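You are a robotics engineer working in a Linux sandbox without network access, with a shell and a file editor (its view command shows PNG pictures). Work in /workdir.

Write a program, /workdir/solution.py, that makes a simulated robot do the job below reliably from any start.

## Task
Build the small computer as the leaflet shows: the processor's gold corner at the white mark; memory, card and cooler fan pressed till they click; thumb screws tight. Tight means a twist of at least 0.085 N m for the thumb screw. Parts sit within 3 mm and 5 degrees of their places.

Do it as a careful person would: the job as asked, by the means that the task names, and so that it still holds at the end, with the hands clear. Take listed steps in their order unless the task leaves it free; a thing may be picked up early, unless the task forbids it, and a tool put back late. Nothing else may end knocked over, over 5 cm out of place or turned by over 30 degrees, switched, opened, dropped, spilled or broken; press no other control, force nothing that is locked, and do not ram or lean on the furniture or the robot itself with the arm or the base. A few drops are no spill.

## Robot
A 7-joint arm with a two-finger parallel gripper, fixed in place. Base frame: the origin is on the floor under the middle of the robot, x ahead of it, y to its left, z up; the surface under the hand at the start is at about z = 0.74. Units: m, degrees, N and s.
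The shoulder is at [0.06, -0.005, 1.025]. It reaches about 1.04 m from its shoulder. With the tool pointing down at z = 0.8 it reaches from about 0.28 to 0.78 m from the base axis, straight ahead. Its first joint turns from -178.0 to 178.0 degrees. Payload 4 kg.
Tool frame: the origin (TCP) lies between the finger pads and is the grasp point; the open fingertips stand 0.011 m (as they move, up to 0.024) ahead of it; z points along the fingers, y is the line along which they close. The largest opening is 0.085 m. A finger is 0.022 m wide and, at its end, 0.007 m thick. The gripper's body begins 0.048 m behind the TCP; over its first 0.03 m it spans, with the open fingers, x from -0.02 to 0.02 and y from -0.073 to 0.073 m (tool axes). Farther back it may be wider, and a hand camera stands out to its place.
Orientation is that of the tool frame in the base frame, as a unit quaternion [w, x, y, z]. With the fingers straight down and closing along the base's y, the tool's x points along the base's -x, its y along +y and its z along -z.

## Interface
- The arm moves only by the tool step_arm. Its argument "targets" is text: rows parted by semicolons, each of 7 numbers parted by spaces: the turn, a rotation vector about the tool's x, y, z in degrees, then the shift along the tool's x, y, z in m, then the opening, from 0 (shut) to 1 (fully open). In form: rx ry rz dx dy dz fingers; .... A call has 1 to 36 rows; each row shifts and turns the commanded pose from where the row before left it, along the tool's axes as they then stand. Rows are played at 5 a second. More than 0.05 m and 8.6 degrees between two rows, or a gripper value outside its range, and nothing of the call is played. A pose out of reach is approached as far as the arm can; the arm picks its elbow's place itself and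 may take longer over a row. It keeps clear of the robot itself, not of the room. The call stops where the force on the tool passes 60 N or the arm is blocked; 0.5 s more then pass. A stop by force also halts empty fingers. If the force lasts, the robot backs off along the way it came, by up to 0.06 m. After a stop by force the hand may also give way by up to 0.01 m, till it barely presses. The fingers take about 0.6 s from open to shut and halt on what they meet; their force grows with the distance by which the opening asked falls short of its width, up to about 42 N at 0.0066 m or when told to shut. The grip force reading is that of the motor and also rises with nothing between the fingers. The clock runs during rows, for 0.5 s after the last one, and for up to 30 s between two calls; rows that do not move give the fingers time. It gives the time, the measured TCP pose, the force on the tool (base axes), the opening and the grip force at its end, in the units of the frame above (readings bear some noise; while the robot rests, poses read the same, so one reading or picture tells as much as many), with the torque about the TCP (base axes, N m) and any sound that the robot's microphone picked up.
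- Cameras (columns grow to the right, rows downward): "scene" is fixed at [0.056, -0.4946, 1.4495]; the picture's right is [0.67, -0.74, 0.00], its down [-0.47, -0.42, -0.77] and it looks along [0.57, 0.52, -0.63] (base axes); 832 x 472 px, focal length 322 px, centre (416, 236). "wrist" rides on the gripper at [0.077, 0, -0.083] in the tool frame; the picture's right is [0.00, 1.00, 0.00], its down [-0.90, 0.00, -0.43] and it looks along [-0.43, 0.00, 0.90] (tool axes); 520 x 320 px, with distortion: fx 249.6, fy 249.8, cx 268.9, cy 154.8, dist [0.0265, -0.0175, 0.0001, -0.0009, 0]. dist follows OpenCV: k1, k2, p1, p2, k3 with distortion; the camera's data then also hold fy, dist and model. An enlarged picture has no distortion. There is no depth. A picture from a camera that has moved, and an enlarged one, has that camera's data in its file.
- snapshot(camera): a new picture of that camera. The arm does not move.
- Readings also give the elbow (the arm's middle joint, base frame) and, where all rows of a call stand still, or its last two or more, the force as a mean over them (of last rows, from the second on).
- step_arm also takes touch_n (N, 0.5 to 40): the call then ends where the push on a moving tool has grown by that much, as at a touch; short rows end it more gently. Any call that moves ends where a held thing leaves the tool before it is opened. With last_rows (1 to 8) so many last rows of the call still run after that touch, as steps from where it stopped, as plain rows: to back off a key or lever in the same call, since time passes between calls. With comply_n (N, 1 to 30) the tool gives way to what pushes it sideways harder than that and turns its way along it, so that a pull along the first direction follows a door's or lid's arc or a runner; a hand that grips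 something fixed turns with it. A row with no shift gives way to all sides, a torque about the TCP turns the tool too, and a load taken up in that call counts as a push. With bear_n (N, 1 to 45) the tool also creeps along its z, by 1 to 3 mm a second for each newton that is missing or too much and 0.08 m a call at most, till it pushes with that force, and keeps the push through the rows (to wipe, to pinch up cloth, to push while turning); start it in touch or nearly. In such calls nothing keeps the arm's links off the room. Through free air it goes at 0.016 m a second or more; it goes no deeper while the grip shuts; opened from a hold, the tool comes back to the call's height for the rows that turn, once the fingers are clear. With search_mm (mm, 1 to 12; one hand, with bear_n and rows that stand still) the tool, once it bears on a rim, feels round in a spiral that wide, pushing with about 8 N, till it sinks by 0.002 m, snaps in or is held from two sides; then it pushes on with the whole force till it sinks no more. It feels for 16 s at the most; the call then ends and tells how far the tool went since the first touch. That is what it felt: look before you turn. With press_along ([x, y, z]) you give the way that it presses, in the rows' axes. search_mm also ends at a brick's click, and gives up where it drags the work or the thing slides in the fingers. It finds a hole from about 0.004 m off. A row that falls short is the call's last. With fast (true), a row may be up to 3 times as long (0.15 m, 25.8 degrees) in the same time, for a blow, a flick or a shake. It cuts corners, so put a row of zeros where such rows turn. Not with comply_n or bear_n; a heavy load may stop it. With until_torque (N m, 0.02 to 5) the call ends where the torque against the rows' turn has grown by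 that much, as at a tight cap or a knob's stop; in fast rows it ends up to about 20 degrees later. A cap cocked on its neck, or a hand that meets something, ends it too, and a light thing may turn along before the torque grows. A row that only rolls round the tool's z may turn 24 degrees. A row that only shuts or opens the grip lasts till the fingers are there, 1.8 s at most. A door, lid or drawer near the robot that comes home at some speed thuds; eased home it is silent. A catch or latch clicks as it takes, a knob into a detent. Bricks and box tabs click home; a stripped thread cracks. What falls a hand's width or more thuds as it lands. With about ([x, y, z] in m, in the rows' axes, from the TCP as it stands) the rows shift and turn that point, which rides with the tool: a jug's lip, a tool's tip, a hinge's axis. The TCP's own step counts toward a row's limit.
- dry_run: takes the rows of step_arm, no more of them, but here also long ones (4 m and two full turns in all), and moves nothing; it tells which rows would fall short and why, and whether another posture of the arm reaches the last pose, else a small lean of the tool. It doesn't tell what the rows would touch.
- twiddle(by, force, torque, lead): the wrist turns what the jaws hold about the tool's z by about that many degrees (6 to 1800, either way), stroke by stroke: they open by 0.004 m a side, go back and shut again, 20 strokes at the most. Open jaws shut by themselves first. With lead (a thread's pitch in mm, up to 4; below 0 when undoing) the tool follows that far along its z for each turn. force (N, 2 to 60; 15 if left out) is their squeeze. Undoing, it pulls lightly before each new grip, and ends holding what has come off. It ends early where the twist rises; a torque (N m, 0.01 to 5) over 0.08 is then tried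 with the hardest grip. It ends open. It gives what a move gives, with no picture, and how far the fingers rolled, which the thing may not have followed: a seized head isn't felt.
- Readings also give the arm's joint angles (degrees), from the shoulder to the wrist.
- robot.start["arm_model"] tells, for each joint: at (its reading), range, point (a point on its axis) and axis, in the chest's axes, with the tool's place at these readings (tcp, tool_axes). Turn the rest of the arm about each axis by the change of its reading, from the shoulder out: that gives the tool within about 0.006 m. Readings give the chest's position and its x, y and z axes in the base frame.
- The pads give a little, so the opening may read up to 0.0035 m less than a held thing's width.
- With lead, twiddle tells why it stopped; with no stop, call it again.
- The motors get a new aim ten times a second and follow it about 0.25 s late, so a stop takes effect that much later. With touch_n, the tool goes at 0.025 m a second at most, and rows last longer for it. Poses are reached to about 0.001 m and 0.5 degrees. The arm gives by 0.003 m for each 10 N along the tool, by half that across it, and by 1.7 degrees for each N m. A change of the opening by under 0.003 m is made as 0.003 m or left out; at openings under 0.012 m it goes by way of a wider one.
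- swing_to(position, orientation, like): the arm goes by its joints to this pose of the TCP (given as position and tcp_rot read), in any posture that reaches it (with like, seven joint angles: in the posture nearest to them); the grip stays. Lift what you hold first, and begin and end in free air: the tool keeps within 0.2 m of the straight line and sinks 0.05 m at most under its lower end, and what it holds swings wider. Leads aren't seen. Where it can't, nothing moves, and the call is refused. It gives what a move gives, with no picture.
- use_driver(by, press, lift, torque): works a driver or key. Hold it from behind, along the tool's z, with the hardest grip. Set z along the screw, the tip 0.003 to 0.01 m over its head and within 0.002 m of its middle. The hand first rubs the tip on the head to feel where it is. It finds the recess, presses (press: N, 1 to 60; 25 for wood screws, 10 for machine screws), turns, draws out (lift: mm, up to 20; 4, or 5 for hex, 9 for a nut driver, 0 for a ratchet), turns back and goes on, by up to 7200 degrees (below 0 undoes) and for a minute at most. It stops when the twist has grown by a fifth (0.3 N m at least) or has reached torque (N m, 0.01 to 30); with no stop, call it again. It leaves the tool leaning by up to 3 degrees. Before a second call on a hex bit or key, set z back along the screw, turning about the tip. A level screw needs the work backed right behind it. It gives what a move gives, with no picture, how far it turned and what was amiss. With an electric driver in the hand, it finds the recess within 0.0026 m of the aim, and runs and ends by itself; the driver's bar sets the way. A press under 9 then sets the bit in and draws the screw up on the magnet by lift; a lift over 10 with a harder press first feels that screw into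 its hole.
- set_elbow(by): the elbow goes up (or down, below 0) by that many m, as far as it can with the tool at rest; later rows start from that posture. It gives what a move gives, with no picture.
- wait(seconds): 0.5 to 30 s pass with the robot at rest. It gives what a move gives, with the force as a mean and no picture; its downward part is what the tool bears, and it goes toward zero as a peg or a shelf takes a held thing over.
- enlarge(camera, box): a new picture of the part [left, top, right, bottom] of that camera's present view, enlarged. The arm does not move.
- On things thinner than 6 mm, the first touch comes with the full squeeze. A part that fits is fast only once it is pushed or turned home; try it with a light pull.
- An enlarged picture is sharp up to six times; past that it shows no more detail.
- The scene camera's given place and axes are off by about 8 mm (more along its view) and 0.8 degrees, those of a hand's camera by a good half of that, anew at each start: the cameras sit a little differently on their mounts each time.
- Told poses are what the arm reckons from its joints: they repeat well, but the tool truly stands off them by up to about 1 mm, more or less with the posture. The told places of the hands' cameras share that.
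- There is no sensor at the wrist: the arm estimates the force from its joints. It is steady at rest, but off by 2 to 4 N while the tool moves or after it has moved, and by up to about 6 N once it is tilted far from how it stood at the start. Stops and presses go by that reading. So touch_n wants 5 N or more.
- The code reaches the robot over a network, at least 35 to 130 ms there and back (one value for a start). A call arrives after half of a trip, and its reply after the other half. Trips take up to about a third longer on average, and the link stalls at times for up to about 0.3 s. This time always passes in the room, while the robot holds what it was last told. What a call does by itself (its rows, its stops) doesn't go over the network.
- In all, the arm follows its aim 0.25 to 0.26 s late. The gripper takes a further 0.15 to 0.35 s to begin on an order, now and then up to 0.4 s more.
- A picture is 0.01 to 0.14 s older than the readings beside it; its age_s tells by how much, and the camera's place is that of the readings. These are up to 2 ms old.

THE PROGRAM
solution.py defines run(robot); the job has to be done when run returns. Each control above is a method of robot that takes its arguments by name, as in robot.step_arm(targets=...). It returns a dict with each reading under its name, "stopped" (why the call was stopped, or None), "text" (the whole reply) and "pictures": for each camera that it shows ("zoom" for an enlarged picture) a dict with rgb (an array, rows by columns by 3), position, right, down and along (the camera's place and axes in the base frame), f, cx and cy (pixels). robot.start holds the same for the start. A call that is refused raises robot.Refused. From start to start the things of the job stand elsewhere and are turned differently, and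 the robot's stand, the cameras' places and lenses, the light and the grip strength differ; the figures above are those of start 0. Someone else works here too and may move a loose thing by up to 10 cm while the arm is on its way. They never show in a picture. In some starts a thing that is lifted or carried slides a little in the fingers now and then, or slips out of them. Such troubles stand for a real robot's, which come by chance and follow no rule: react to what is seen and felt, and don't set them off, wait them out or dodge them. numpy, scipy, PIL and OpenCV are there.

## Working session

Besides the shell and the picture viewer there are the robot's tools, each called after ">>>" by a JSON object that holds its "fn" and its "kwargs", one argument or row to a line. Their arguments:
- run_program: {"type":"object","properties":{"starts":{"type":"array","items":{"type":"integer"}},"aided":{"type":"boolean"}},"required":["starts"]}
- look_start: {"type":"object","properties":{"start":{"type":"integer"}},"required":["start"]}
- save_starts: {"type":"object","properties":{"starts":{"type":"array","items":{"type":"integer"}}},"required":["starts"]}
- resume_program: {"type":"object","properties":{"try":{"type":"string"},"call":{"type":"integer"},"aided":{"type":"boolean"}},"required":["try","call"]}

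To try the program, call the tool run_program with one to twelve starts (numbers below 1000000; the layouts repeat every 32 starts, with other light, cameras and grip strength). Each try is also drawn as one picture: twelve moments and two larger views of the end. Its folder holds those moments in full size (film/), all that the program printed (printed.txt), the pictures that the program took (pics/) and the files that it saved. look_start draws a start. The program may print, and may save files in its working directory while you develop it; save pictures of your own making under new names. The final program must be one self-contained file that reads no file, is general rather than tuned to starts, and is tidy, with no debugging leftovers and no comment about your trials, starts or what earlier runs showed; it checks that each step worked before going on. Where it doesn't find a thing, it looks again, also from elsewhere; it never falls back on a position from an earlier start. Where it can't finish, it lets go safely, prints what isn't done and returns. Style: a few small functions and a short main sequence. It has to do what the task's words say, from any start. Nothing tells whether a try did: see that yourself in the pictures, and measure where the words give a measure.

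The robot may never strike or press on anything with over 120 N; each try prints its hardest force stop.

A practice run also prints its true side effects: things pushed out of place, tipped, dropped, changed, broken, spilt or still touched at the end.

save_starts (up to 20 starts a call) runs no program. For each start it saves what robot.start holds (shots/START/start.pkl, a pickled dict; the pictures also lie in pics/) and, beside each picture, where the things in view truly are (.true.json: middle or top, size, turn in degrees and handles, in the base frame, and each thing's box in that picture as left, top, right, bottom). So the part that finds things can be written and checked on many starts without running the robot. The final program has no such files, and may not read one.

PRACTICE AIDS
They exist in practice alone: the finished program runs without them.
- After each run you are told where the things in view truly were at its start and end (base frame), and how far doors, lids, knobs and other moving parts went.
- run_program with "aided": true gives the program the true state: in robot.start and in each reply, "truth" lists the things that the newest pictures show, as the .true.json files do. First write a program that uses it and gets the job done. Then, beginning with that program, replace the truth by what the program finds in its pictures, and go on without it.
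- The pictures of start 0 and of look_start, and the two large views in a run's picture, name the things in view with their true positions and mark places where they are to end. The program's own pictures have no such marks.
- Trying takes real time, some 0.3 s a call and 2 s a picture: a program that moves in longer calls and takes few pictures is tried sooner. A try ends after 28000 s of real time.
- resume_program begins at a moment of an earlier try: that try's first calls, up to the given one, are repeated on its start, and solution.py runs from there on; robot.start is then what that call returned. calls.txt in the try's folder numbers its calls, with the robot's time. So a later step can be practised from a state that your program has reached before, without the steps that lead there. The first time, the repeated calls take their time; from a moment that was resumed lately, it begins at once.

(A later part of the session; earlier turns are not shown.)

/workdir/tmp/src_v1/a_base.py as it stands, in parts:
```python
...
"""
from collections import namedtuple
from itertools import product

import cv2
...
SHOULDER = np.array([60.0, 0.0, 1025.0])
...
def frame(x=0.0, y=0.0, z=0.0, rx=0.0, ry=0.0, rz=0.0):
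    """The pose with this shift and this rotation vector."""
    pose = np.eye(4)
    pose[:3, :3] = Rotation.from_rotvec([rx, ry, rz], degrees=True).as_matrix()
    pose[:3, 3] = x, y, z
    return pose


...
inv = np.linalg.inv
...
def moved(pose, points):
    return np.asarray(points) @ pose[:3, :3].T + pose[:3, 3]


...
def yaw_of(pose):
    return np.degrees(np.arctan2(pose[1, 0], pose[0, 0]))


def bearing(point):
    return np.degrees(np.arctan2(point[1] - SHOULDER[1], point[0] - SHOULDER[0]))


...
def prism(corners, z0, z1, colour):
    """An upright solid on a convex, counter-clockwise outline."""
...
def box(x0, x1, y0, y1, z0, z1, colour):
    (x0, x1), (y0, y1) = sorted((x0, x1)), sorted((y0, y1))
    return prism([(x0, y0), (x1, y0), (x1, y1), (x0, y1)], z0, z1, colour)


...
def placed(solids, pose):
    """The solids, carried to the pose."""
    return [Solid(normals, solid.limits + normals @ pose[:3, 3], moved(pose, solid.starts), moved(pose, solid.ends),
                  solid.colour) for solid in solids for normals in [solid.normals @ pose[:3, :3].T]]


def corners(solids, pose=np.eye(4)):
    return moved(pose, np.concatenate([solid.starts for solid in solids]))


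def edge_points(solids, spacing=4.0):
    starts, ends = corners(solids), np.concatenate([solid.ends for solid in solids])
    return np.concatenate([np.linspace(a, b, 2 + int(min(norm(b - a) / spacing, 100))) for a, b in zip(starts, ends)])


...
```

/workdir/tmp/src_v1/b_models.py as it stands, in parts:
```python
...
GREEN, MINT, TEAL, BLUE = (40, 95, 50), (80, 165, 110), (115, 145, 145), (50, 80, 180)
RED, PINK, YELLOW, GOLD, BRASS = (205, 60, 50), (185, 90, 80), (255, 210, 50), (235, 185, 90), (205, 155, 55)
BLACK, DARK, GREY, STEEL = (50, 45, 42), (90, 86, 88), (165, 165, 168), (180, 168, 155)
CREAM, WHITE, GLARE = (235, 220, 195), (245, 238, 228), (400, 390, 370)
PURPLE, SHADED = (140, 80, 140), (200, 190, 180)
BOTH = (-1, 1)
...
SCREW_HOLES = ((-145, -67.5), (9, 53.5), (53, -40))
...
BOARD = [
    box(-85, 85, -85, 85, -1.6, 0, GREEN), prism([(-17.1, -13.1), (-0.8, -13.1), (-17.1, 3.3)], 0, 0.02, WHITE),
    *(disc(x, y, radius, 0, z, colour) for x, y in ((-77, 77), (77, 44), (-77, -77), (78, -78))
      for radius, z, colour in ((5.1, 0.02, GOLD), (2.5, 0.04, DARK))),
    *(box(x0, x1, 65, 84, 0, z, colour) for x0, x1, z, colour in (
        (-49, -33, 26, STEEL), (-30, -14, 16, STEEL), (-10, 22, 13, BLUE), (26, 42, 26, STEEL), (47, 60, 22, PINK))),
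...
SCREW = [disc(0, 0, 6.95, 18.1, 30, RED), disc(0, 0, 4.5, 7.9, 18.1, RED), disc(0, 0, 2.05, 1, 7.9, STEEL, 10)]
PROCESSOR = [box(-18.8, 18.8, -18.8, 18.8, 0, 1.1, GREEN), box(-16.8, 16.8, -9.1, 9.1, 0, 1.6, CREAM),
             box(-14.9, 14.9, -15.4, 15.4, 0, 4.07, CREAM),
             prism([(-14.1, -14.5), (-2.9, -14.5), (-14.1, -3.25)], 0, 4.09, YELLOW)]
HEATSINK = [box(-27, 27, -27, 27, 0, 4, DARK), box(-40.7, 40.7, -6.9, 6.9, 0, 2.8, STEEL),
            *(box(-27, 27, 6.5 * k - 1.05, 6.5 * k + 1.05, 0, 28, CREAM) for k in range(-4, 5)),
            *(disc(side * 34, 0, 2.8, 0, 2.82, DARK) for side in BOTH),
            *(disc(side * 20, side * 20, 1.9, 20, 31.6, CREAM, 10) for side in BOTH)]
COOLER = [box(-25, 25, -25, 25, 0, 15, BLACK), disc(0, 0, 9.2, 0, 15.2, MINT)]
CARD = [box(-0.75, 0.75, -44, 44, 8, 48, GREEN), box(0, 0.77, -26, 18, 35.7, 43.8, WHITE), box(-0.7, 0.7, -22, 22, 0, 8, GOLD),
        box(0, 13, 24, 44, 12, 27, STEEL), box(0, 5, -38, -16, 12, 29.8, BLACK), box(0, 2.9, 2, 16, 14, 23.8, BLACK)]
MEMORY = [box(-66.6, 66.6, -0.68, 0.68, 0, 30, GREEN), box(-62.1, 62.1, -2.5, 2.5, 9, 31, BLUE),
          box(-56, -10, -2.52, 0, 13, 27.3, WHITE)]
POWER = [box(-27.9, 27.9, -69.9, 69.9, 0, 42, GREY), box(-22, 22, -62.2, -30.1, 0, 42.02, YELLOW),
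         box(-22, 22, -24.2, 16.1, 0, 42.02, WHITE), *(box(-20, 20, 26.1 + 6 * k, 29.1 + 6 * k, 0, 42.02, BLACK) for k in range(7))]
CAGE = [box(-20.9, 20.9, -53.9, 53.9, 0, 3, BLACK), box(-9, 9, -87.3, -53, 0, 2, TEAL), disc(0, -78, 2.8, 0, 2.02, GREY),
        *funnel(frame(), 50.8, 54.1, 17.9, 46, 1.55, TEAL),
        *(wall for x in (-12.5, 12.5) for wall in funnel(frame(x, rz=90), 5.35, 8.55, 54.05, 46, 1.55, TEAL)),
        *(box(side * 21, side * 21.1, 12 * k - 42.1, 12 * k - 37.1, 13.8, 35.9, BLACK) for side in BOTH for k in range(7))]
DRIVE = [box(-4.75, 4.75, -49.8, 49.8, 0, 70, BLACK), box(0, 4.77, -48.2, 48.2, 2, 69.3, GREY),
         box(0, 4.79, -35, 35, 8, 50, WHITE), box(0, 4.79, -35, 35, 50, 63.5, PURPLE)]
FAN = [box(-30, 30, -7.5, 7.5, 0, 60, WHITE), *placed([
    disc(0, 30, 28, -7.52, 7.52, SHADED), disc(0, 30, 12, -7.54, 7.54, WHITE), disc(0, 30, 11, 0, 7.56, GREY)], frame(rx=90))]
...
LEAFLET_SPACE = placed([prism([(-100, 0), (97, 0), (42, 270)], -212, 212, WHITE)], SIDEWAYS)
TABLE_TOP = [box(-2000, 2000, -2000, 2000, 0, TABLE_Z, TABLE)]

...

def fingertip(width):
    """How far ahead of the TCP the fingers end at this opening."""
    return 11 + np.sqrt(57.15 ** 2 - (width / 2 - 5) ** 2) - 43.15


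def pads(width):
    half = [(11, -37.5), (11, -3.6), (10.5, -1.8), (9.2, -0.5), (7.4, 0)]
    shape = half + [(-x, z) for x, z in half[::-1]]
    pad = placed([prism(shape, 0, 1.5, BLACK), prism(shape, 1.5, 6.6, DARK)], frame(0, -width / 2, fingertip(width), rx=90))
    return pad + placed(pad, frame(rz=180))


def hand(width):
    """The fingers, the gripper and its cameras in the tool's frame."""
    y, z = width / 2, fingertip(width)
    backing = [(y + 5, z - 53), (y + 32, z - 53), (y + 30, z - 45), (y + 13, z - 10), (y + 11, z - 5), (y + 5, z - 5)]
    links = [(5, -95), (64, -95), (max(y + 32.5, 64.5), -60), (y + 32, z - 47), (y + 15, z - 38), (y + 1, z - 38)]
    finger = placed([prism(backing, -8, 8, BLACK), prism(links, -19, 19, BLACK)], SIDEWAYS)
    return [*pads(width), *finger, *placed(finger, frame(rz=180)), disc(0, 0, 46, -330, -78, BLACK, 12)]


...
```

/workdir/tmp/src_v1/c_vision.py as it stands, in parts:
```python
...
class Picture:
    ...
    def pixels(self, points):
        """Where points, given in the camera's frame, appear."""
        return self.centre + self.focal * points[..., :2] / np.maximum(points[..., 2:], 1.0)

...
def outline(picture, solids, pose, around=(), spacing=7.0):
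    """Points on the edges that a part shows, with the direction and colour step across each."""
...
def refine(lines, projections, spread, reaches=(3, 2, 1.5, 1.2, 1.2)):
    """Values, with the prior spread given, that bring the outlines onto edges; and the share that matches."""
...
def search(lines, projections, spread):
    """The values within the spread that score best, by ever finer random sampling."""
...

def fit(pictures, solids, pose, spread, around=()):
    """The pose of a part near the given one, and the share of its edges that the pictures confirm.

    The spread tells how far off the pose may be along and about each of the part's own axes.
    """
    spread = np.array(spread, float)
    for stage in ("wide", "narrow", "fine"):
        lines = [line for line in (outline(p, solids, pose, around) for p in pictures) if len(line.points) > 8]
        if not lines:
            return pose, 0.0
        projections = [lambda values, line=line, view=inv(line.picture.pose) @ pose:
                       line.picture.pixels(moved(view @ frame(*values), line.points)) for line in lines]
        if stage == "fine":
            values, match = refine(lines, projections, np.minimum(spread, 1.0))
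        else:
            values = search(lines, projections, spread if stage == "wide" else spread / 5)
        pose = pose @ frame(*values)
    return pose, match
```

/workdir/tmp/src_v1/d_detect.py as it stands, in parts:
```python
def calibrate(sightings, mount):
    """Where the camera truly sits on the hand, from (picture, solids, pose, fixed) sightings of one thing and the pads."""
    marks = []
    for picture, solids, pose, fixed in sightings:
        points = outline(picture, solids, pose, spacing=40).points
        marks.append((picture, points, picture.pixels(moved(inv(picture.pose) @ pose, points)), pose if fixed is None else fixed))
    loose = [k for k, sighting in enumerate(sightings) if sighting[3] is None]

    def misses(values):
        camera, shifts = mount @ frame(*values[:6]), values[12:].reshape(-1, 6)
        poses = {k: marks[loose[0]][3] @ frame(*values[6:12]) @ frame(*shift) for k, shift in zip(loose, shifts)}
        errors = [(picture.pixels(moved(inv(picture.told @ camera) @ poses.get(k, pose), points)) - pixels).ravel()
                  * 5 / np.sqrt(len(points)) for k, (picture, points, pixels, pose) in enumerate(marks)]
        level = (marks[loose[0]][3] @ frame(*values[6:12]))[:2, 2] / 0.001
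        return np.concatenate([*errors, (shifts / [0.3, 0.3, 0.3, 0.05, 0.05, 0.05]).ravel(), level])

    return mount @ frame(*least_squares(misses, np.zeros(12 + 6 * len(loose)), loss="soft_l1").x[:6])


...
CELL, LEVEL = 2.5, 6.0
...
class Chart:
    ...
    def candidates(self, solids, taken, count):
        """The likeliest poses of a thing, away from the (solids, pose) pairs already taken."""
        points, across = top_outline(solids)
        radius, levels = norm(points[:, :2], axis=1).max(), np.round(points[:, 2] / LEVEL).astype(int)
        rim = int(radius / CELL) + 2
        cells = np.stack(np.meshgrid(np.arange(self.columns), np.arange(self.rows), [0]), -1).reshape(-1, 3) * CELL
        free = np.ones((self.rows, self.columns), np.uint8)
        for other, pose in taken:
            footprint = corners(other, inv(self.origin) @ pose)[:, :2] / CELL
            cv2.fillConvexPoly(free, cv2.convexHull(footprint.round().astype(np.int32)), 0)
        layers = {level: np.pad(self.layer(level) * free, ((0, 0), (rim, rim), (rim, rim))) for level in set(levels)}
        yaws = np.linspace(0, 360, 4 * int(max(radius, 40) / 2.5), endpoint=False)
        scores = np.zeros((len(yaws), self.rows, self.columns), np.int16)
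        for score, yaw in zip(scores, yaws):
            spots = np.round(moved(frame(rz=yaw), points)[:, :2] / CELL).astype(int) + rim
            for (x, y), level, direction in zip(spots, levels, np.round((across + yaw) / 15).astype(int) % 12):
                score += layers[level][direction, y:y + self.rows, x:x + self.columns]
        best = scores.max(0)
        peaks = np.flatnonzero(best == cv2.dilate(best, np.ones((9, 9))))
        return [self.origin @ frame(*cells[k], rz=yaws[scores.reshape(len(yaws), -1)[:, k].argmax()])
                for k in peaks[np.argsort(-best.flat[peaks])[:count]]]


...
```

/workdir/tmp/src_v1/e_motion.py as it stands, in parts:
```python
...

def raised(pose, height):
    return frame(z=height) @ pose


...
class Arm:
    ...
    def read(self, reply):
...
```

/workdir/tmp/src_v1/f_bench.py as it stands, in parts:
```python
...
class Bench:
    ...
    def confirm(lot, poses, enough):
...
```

```bash
cd /workdir; ls dev | head -80 | tr '\n' ' '; cat dev/st.py dev/elib.py dev/e6.py dev/lg.sh
```

```text
__pycache__ ba1.py e1.py e2.py e3.py e4.py e5.py e6.py elib.py fp.py h1.py heldstat.py heldtruth.py lg.sh m1.py m10.py m2.py m3.py m4.py m5.py m6.py m7.py m8.py m9.py mt.py st.py sv.py wrap.py xl.py # load a saved state offline
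import pickle,glob,time,sys,re
for f in sorted(glob.glob('/workdir/src/[a-z]_*.py')): exec(open(f).read())
np.set_printoptions(suppress=True,linewidth=200,precision=2)
def note(*a): pass
def state(run,k):
    st=pickle.load(open(f'/workdir/runs/{run}/state{k:02d}.pkl','rb')); b=Bench(None,None); b.lots=[]
    for n,p,seats,stand in st['lots']: l=Lot(n); l.pose,l.seats=p,seats; l.stand=l.stand if stand else []; b.lots.append(l)
    b.__dict__.update(st['bench']); b.built=[(n,CASE if n=='case' else KINDS[n].solids,p) for n,p in st['built']]; return b

def shot(arm, target, size, name):
    p = arm.look(corners([box(-size, size, -size, size, 0, 1, GREY)], frame(*target)), 0)
    cv2.imwrite(name + '.png', p.rgb[..., ::-1].astype(np.uint8)); pk = dict(p.__dict__); pk['rgb'] = p.rgb.astype(np.uint8); pk['blockers'] = []
    pickle.dump(pk, open(name + '.pkl', 'wb'))
def aim(arm, target, heading, pitch, dist, up=12):
    t = hand_pose([0, 0, 0], heading, pitch); c = t @ arm.camera @ arm.mount
    return frame(*(np.array(target) - moved(c, [0, -dist * np.tan(np.radians(up)), dist]))) @ t

def views(bench, B, specs, k=0):
    arm = bench.arm; yaw = yaw_of(B); arm.opening = FULL_OPENING
    for tgt, size, vs in specs:
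        for h, p in vs:
            T = moved(B, tgt); d = 150
            while True:
                tool = aim(arm, T, yaw + h, p, d)
                if clearance((85,), tool, bench.things()) > 15: break
                d += 10
            note('view', k, tgt, h, p, d)
            try: arm.move(raised(arm.tool, 40), raised(tool, 40), tool, rest=4)
            except Trouble: note('miss')
            shot(arm, T, size, 'v%02d' % k); k += 1
# statistics of slips: on a drop record, skip the step and what depends on it
_inst6 = install
_lost = set()
def install(bench, step):
    if step.host in _lost or (step.kind == 'thumb screw' and (('mainboard' in _lost and _L['k'] < 3) or ('cage' in _lost and _L['k'] > 3))):
        _lost.add(step.kind); _L['k'] += 1; return
    try: _inst6(bench, step)
    except Trouble as t:
        arm = bench.arm; note('LOST', step.kind, repr(t), 'call', _L['n']); print('LOST', _L['k'] - 1, step.kind, t)
        if step.kind != 'thumb screw': _lost.add(step.kind)
        if not isinstance(t, Slipped):
            note(traceback.format_exc())
            if arm.reply['grasp_force'] > 10 and arm.width > 0.5: raise
        arm.read(arm.robot.wait(seconds=1)); arm.grip(FULL_OPENING if isinstance(t, Slipped) else max(arm.width, 13)); arm.move(raised(arm.tool, 60)); arm.look(); arm.grip(FULL_OPENING)
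#!/bin/bash
# short view of a log: lg.sh RUN from-step [width]
sed -e 's/mean force: \[[^]]*\] *|* *//' -e 's/joints allow a turn about the tool.s z of: \[[^]]*\]//g' -e 's/j3,7 \[[^]]*\]//' -e 's/the force on the tool changed by as much as was asked; the commanded pose now lies on the row.s line, as far along as the tool got/TOUCH/g' -e 's/| stopped in.*//' -e 's/ M \[[^]]*\]//' -e 's/ cpu [0-9.]*$//' -e "s/<install//g" -e 's/-0\. /0 /g;s/-0\.\]/0]/g' -e 's/  */ /g' runs/$1/log.txt | sed -n "/== step ${2:-0} /,\$p" | sed '/^Traceback/,/^[A-Za-z]*: /{/^[A-Za-z]*: /!d}' | grep -v -e 'go<move<' -e 'sight_pads' -e 'shift<pick 8' -e 'shift<place 7' -e ' pick 2' -e ' place 2' -e 'go<pick.*g 0.[0-9] *$' -e 'grip<place' -e 'fit.* survey' -e 'fit.* place d' | cut -c1-${3:-200}
```

View /workdir/start0/pics/000_scene.png

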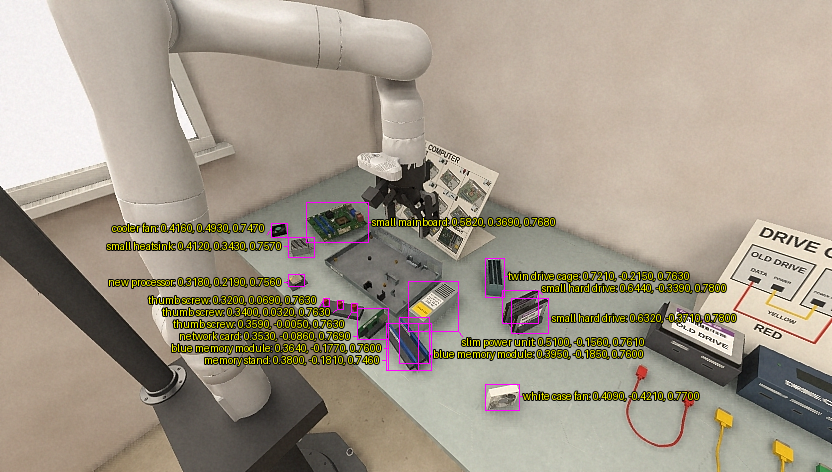

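```bash
cd /workdir && python - <<'EOF'
import re
def sub(path, old, new, count=1):
    s = open(path).read(); assert old in s, (path, old[:60]); open(path, 'w').write(s.replace(old, new, count))

A = 'src/a_base.py'
sub(A, "from collections import namedtuple\n", "from collections import namedtuple\nfrom functools import lru_cache\n")
sub(A, "    return np.degrees(np.arctan2(point[1] - SHOULDER[1], point[0] - SHOULDER[0]))\n",
 "    return np.degrees(np.arctan2(point[..., 1] - SHOULDER[1], point[..., 0] - SHOULDER[0]))\n\n\n"
 "def raised(pose, height):\n    return frame(z=height) @ pose\n")
sub(A, "def edge_points(", '''def extent(solids, pose=np.eye(4)):
    """The low and the high corner of the box round the solids."""
    points = corners(solids, pose)
    return np.array([points.min(0), points.max(0)])


def footprint(solids, pose):
    return cv2.convexHull(corners(solids, pose)[:, :2].astype(np.float32))


def edge_points(''')

B = 'src/b_models.py'
s = open(B).read()
a, b = s.index("PROCESSOR = ["), s.index("HEATSINK = [")
s = s[:a] + '''PROCESSOR = [box(-18.9, 18.9, -18.8, 18.8, 0, 1.2, GREEN), box(-16.75, 16.75, -9.05, 9.05, 0, 1.8, CREAM),
             box(-14.8, 14.8, -15.3, 15.3, 0, 4.2, CREAM), prism([(-14.1, -14.45), (-3, -14.45), (-14.1, -3.3)], 0, 4.22, YELLOW)]
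''' + s[b:]
a, b = s.index("DRIVE = ["), s.index("FAN = [")
s = s[:a] + '''DRIVE = [box(-4.63, 4.63, -49.8, 49.8, 0.3, 70, BLACK), box(0, 4.65, -48.2, 48.2, 2, 69.3, GREY),
         box(0, 4.67, -35, 35, 8, 50, WHITE), box(0, 4.67, -35, 35, 50, 63.5, PURPLE)]
''' + s[b:]
a, b = s.index("TABLE_TOP = "), s.index("def fingertip")
s = s[:a] + '''SURROUNDINGS = [box(-900, -600, -600, 900, -8, 900, WHITE), box(690, 900, -250, 900, -8, 300, WHITE)]

# The fingers may close on a handle, a box, across the named axes, reaching down its sides by one of the depths.
Handle = namedtuple("Handle", "bounds across depths")
# A part lies on the table turned by one of its sides. On its stand it waits in the seats, whose slots also take it
# in other poses. Which way round it is shows best from the heading called front.
Kind = namedtuple("Kind", "solids handles sides symmetry stand seats slots front", defaults=(1, [], [frame()], [], None))
UP, OVER = [frame()], [frame(ry=180)]
ON_X, ON_Y = ([frame(ry=90 * side) for side in BOTH], [frame(rx=90 * side) for side in BOTH])
KINDS = {
    "mainboard": Kind(BOARD, [Handle((-50, -26, -20, 4, 0, 20), "xy", (16, 11))], UP, 1,
                      [box(-62, 62, -62, 62, 0, 14, DARK)], [frame(z=15.6)], UP),
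    "power unit": Kind(POWER, [Handle((-28, 28, -70, 70, 0, 42), "xz", (24, 17))], UP + ON_X + OVER),
    "memory": Kind(MEMORY, [Handle((-62, 62, -2.5, 2.5, 9, 31), "y", (14, 11)), Handle((-62, 62, -2.5, 2.5, 0, 31), "z", (4.5,))],
                   ON_Y, 1, [box(-55, 55, -30, 30, 0, 13, DARK)], [frame(y=y, z=5) for y in (-16, 16)],
                   UP + [frame(z=70.1) @ side @ frame(z=-15.5) for side in ON_X], 90),
    "thumb screw": Kind(SCREW, [Handle((-7, 7, -7, 7, 18, 30), "y", (9, 11.5))], [frame(ry=90), frame(ry=76.5)] + OVER, 12,
                        [box(-60, 60, -18, 18, 0, 16, DARK)], [frame(x=x, z=8) for x in (-42, 0, 42)], UP),
    "cooler fan": Kind(COOLER, [Handle((-25, 25, -25, 25, 0, 15), "yz", (11,))], UP + OVER + ON_X[:1], 4),
    "processor": Kind(PROCESSOR, [Handle((-14.8, 14.8, -15.4, 15.4, 1.2, 4.2), "y", (2.8,))], UP + OVER, 1,
                      [box(-25, 25, -25, 25, 0, 3.2, DARK)], [frame(z=14)], UP),
    "cage": Kind(CAGE, [Handle((-21, 21, -54, 54, 0, 46), "xz", (22, 15))], UP + ON_X + OVER),
    "drive": Kind(DRIVE, [Handle((-4.7, 4.7, -50, 50, 0, 70), "x", (18, 13, 9, 7)), Handle((-4.7, 4.7, -50, 50, 0, 70), "z", (8.5,))],
                  ON_X + UP, 1, [box(-31, 31, -40, 40, 0, 23, DARK)], [frame(x=x, z=5) for x in (-17, 17)],
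                  UP + [frame(z=49.8) @ side @ frame(z=-35) for side in ON_Y], 0),
    "card": Kind(CARD, [Handle((-0.75, 0.75, -44, 44, 8, 48), "x", (15, 11)), Handle((0.75, 13, 24, 44, 12, 27), "yz", (11, 8)),
                        Handle((-0.75, 0.75, -22, 22, 0, 48), "z", (6,))], ON_X, 1, [box(-14, 14, -25, 35, 0, 12, DARK)],
                 [frame(y=-0.5, z=4.8, ry=2.2)], [frame(ry=-2.2), frame(ry=-2.2) @ frame(0, 29, 45.2, rx=90)], 0),
    "heatsink": Kind(HEATSINK, [Handle((-27, 27, -27, 27, 0, 28), "yxz", (16,))], UP + ON_Y[:1] + OVER, 2),
    "case fan": Kind(FAN, [Handle((-30, 30, -7.5, 7.5, 0, 60), "yxz", (20, 13))], UP + ON_Y + ON_X + OVER, front=90)}

# A part goes to its place on its host. It meets guides at the entry height above that place,
# and below the seated height it is in them and only waits for its fastening.
Step = namedtuple("Step", "name host place entry seated fastening", defaults=(None,))
STEPS = [
    Step("mainboard", "case", frame(-67.5, 9.4, 9.6), 8, 2.6),
    Step("thumb screw", "case", frame(*SCREW_HOLES[0], 1.6), 9, 6, "screw"),
    Step("thumb screw", "case", frame(*SCREW_HOLES[1], 1.6), 9, 6, "screw"),
    Step("processor", "mainboard", frame(14, 18, 3), 4, 1.8),
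    Step("heatsink", "mainboard", frame(14, 18, 7.1), 15, 5),
    Step("cooler fan", "heatsink", frame(0, 0, 28), 6.5, 4, "click"),
    Step("card", "mainboard", frame(-68, 37.8, 2.2), 7, 3.6, "click"),
    Step("memory", "mainboard", frame(6, -38, 2.2), 11, 6.8, "click"),
    Step("memory", "mainboard", frame(6, -60, 2.2), 11, 6.8, "click"),
    Step("power unit", "case", frame(121, 22, 0), 13, 5),
    Step("cage", "case", frame(53, 38, 8), 10, 4),
    Step("thumb screw", "case", frame(*SCREW_HOLES[2], 2), 9, 6, "screw"),
    Step("case fan", "case", frame(53, -80, 0), 26, 8),
    Step("drive", "cage", frame(-12.5, 0, 3), 43, 8),
    Step("drive", "cage", frame(12.5, 0, 3), 43, 8)]


def turns_of(name):
    """The turns that leave a part as it was."""
    return [frame(rz=turn) for turn in range(0, 360, 360 // KINDS[name].symmetry)]


def lying(name, turn):
    """The part, so turned, on the plane z = 0 and over the origin."""
    low, high = extent(KINDS[name].solids, turn)
    return frame(*-(low + high)[:2] / 2, -low[2]) @ turn


# ---------------------------------------------------------------- the hand

PAD_EDGE = [(11, -37.5), (11, -3.6), (10.5, -1.8), (9.2, -0.5), (7.4, 0)]
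PAD = PAD_EDGE + [(-x, z) for x, z in PAD_EDGE[::-1]]


''' + s[b:]
s = s.replace('''    half = [(11, -37.5), (11, -3.6), (10.5, -1.8), (9.2, -0.5), (7.4, 0)]
    shape = half + [(-x, z) for x, z in half[::-1]]
    pad = placed([prism(shape, 0, 1.5, BLACK), prism(shape, 1.5, 6.6, DARK)]''', '''    pad = placed([prism(PAD, 0, 1.5, BLACK), prism(PAD, 1.5, 6.6, DARK)]''')
s = s.replace('''    """The fingers, the gripper and its cameras in the tool's frame."""''', '''    """The fingers and the gripper in the tool's frame."""''')
open(B, 'w').write(s)

C = 'src/c_vision.py'
s = open(C).read()
a, b = s.index("def fit("), s.index("def calibrate(")
s = s[:a] + '''def fit(pictures, solids, pose, spread, around=(), pivot=None):
    """The pose of a part near the given one, and the share of its edges that the pictures confirm.

    The spread tells how far off the pose may be along and about the axes of the pivot, by default level ones.
    """
    if pivot is None:
        pivot = frame(*extent(solids, pose).mean(0), rz=yaw_of(pose))
    spread, inner = np.array(spread, float), inv(pivot) @ pose
    solids = placed(solids, inner)
    for stage in ("wide", "narrow", "fine"):
        lines = [line for line in (outline(p, solids, pivot, around) for p in pictures) if len(line.points) > 8]
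        if not lines:
            return pose, 0.0
        projections = [lambda values, line=line, view=inv(line.picture.pose) @ pivot:
                       line.picture.pixels(moved(view @ frame(*values), line.points)) for line in lines]
        if stage == "fine":
            values, match = refine(lines, projections, np.minimum(spread, 1.0))
        else:
            values = search(lines, projections, spread if stage == "wide" else spread / 5)
        pivot = pivot @ frame(*values)
    return pivot @ inner, match


''' + s[b:]
open(C, 'w').write(s)

sub('src/d_detect.py', '''            footprint = corners(other, inv(self.origin) @ pose)[:, :2] / CELL
            cv2.fillConvexPoly(free, cv2.convexHull(footprint.round().astype(np.int32)), 0)''',
'''            cv2.fillConvexPoly(free, np.round(footprint(other, inv(self.origin) @ pose) / CELL).astype(np.int32), 0)''')
EOF
grep -n "heard" runs/024_start8/log.txt | head -3 | cut -c1-420; cat dev/h1.py | head -40 | cut -c1-220; cat tmp/h2.py | cut -c1-240
```

```text
295:KEYS ['stopped', 'text', 'time', 'position', 'tcp_rot', 'wrist_force', 'mean force', 'moment', 'gripper_width', 'grasp_force', 'joint angles', 'elbow', "joints allow a turn about the tool's z of", 'chest position', 'chest axes', 'heard', 'truth', 'pictures']
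296:  c242 720s shift<press<insert 6  [484.7 430.1 817.8] F [-2.5, -4.6, 20.4] M [0.16, 0.31, 0.0] w 50.1 g 44.0 j3,7 [-23.2, -13.4]  mean force: [-2.51, -4.58, 20.47] | joints allow a turn about the tool's z of: [200.0, -210.0] | heard: snap
369:KEYS ['stopped', 'text', 'time', 'position', 'tcp_rot', 'wrist_force', 'mean force', 'moment', 'gripper_width', 'grasp_force', 'joint angles', 'elbow', "joints allow a turn about the tool's z of", 'chest position', 'chest axes', 'heard', 'truth', 'pictures']
# in-hand data set: (run, fit number, kind, true slide, true tilt)
exec(open('/workdir/dev/fp.py').read())
NAMES={'mainboard':'small mainboard','power unit':'slim power unit','memory':'blue memory module','thumb screw':'thumb screw','cooler fan':'cooler fan','processor':'new processor','cage':'twin drive cage','drive':'small 
def heldset(runs):
    out=[]
    for run in runs:
        T=pickle.load(open(f'/workdir/runs/{run}/truth.pkl','rb')); cur=None
        for l in open(f'/workdir/runs/{run}/log.txt'):
            m=re.match(r'== step (\d+) (.*) after',l)
            if m: cur=m.group(2); done=False; rel=[]
            m=re.match(r' *c(\d+) \S+ (\S+) .*?\[([-\d. ]+)\] F.* w ([\d.]+) g ([\d.]+)',l)
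            if m and cur:
                if 'grip<pick' in m.group(2): rel=[]
                p=np.array(m.group(3).split(),float); c=[t for t in T.get(int(m.group(1)),[]) if t['name']==NAMES[cur]]
                if c: t=min(c,key=lambda t:np.linalg.norm(1000*np.array(t['centre'])-p)); rel.append((1000*t['centre'][2]-p[2],t['tilt']))
            m=re.match(r' *fit#(\d+) measure_held',l)
            if m and not done and rel: done=True; out.append((run,int(m.group(1)),cur,rel[0][0]-rel[-1][0],rel[-1][1]))
    return out
exec(open('/workdir/dev/h1.py').read()); cv2.setNumThreads(1)
import copy
D=heldset(['024_start%d'%s for s in (0,3,4,6,8,9,10,11,12,13)]); R=[]
def coarse(p,f):
    q=copy.copy(p); s=min(1,f/p.focal); h,w=p.rgb.shape[:2]; W,H=round(w*s),round(h*s)
    q.rgb=cv2.resize(p.rgb,None,fx=s,fy=s,interpolation=cv2.INTER_AREA) if s<1 else p.rgb; q.focal=p.focal*s; q.centre=(p.centre+.5)*s-.5; return q
part=int(sys.argv[1])
for run,k,kind,dz,tilt in D[part::2]:
    f=loadfit(run,k); r={}
    down=f.pose[:3,:3].T@[0,0,-1.]; G=np.eye(4); G[:3,:3]=Rotation.align_vectors([down],[[0,0,1]])[0].as_matrix()
    S=placed(f.solids,inv(G)); P=f.pose@G
    for name,pics in (('e1',[coarse(p,450) for p in f.pics]),('e4',[coarse(p,700) for p in f.pics])):
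        for h,(z0,sp) in dict(H0=(0,[1.2,.6,0,.3,0,.3]),H1=(3,[1.2,.6,5,.3,0,.3]),H2=(3,[3,.6,5,.3,5,.3])).items():
            q,m=fit(pics,S,P@frame(z=z0),sp,f.around); r[name+h]=np.r_[offsets(inv(P)@q),m]
    R.append((run,k,kind,dz,tilt,r))
pickle.dump(R,open(f'/workdir/tmp/h2_{part}.pkl','wb'))Traceback (most recent call last):
  File "<stdin>", line 111, in <module>
ValueError: substring not found
```

```bash
cd /workdir && ls -la src; grep -n "^def " src/c_vision.py | cut -c1-60; grep -n "^def \|^KINDS\|^PAD" src/b_models.py src/d_detect.py| cut -c1-80; diff -q src/b_models.py tmp/src_v1/b_models.py
```

```text
total 72
drwxr-xr-x 2 agent agent  4096 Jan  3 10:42 .
drwxr-xr-x 9 agent agent  4096 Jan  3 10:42 ..
-rw-r--r-- 1 agent agent  3851 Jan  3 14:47 a_base.py
-rw-r--r-- 1 agent agent 11453 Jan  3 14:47 b_models.py
-rw-r--r-- 1 agent agent  8734 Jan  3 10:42 c_vision.py
-rw-r--r-- 1 agent agent  7014 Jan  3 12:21 d_detect.py
-rw-r--r-- 1 agent agent  7884 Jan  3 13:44 e_motion.py
-rw-r--r-- 1 agent agent  8102 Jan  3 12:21 f_bench.py
-rw-r--r-- 1 agent agent 10647 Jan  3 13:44 g_steps.py
3:def camera_pose(data):
29:def sampled(image, pixels):
34:def trace(things, camera, rays):
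55:def outline(picture, solids, pose, around=(), spacing=7.0
79:def edge_strength(step, contrast):
84:def edge_scores(line, pixels, blur):
93:def edge_gaps(line, pixels, reach):
108:def rates(project, values):
114:def refine(lines, projections, spread, reaches=(3, 2, 1.
130:def search(lines, projections, spread):
151:def fit(pictures, solids, pose, spread, around=()):
src/b_models.py:13:def guides(x, y, a, b, along_a, along_b, height, colour):
src/b_models.py:20:def funnel(pose, inner, outer, length, height, chamfer, colou
src/b_models.py:27:def slot(pose, length, post_height, colour):
src/b_models.py:90:KINDS = {
src/b_models.py:133:def turns_of(name):
src/b_models.py:138:def lying(name, turn):
src/b_models.py:146:PAD_EDGE = [(11, -37.5), (11, -3.6), (10.5, -1.8), (9.2, -0.
src/b_models.py:147:PAD = PAD_EDGE + [(-x, z) for x, z in PAD_EDGE[::-1]]
src/b_models.py:150:def fingertip(width):
src/b_models.py:155:def pads(width):
src/b_models.py:160:def hand(width):
src/d_detect.py:1:def calibrate(sightings, mount):
src/d_detect.py:25:def tone(rgb):
src/d_detect.py:31:def pixel_grid(low, high, count):
src/d_detect.py:35:def top_outline(solids):
src/d_detect.py:99:def colour_errors(picture, solids, poses):
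Files src/b_models.py and tmp/src_v1/b_models.py differ
```

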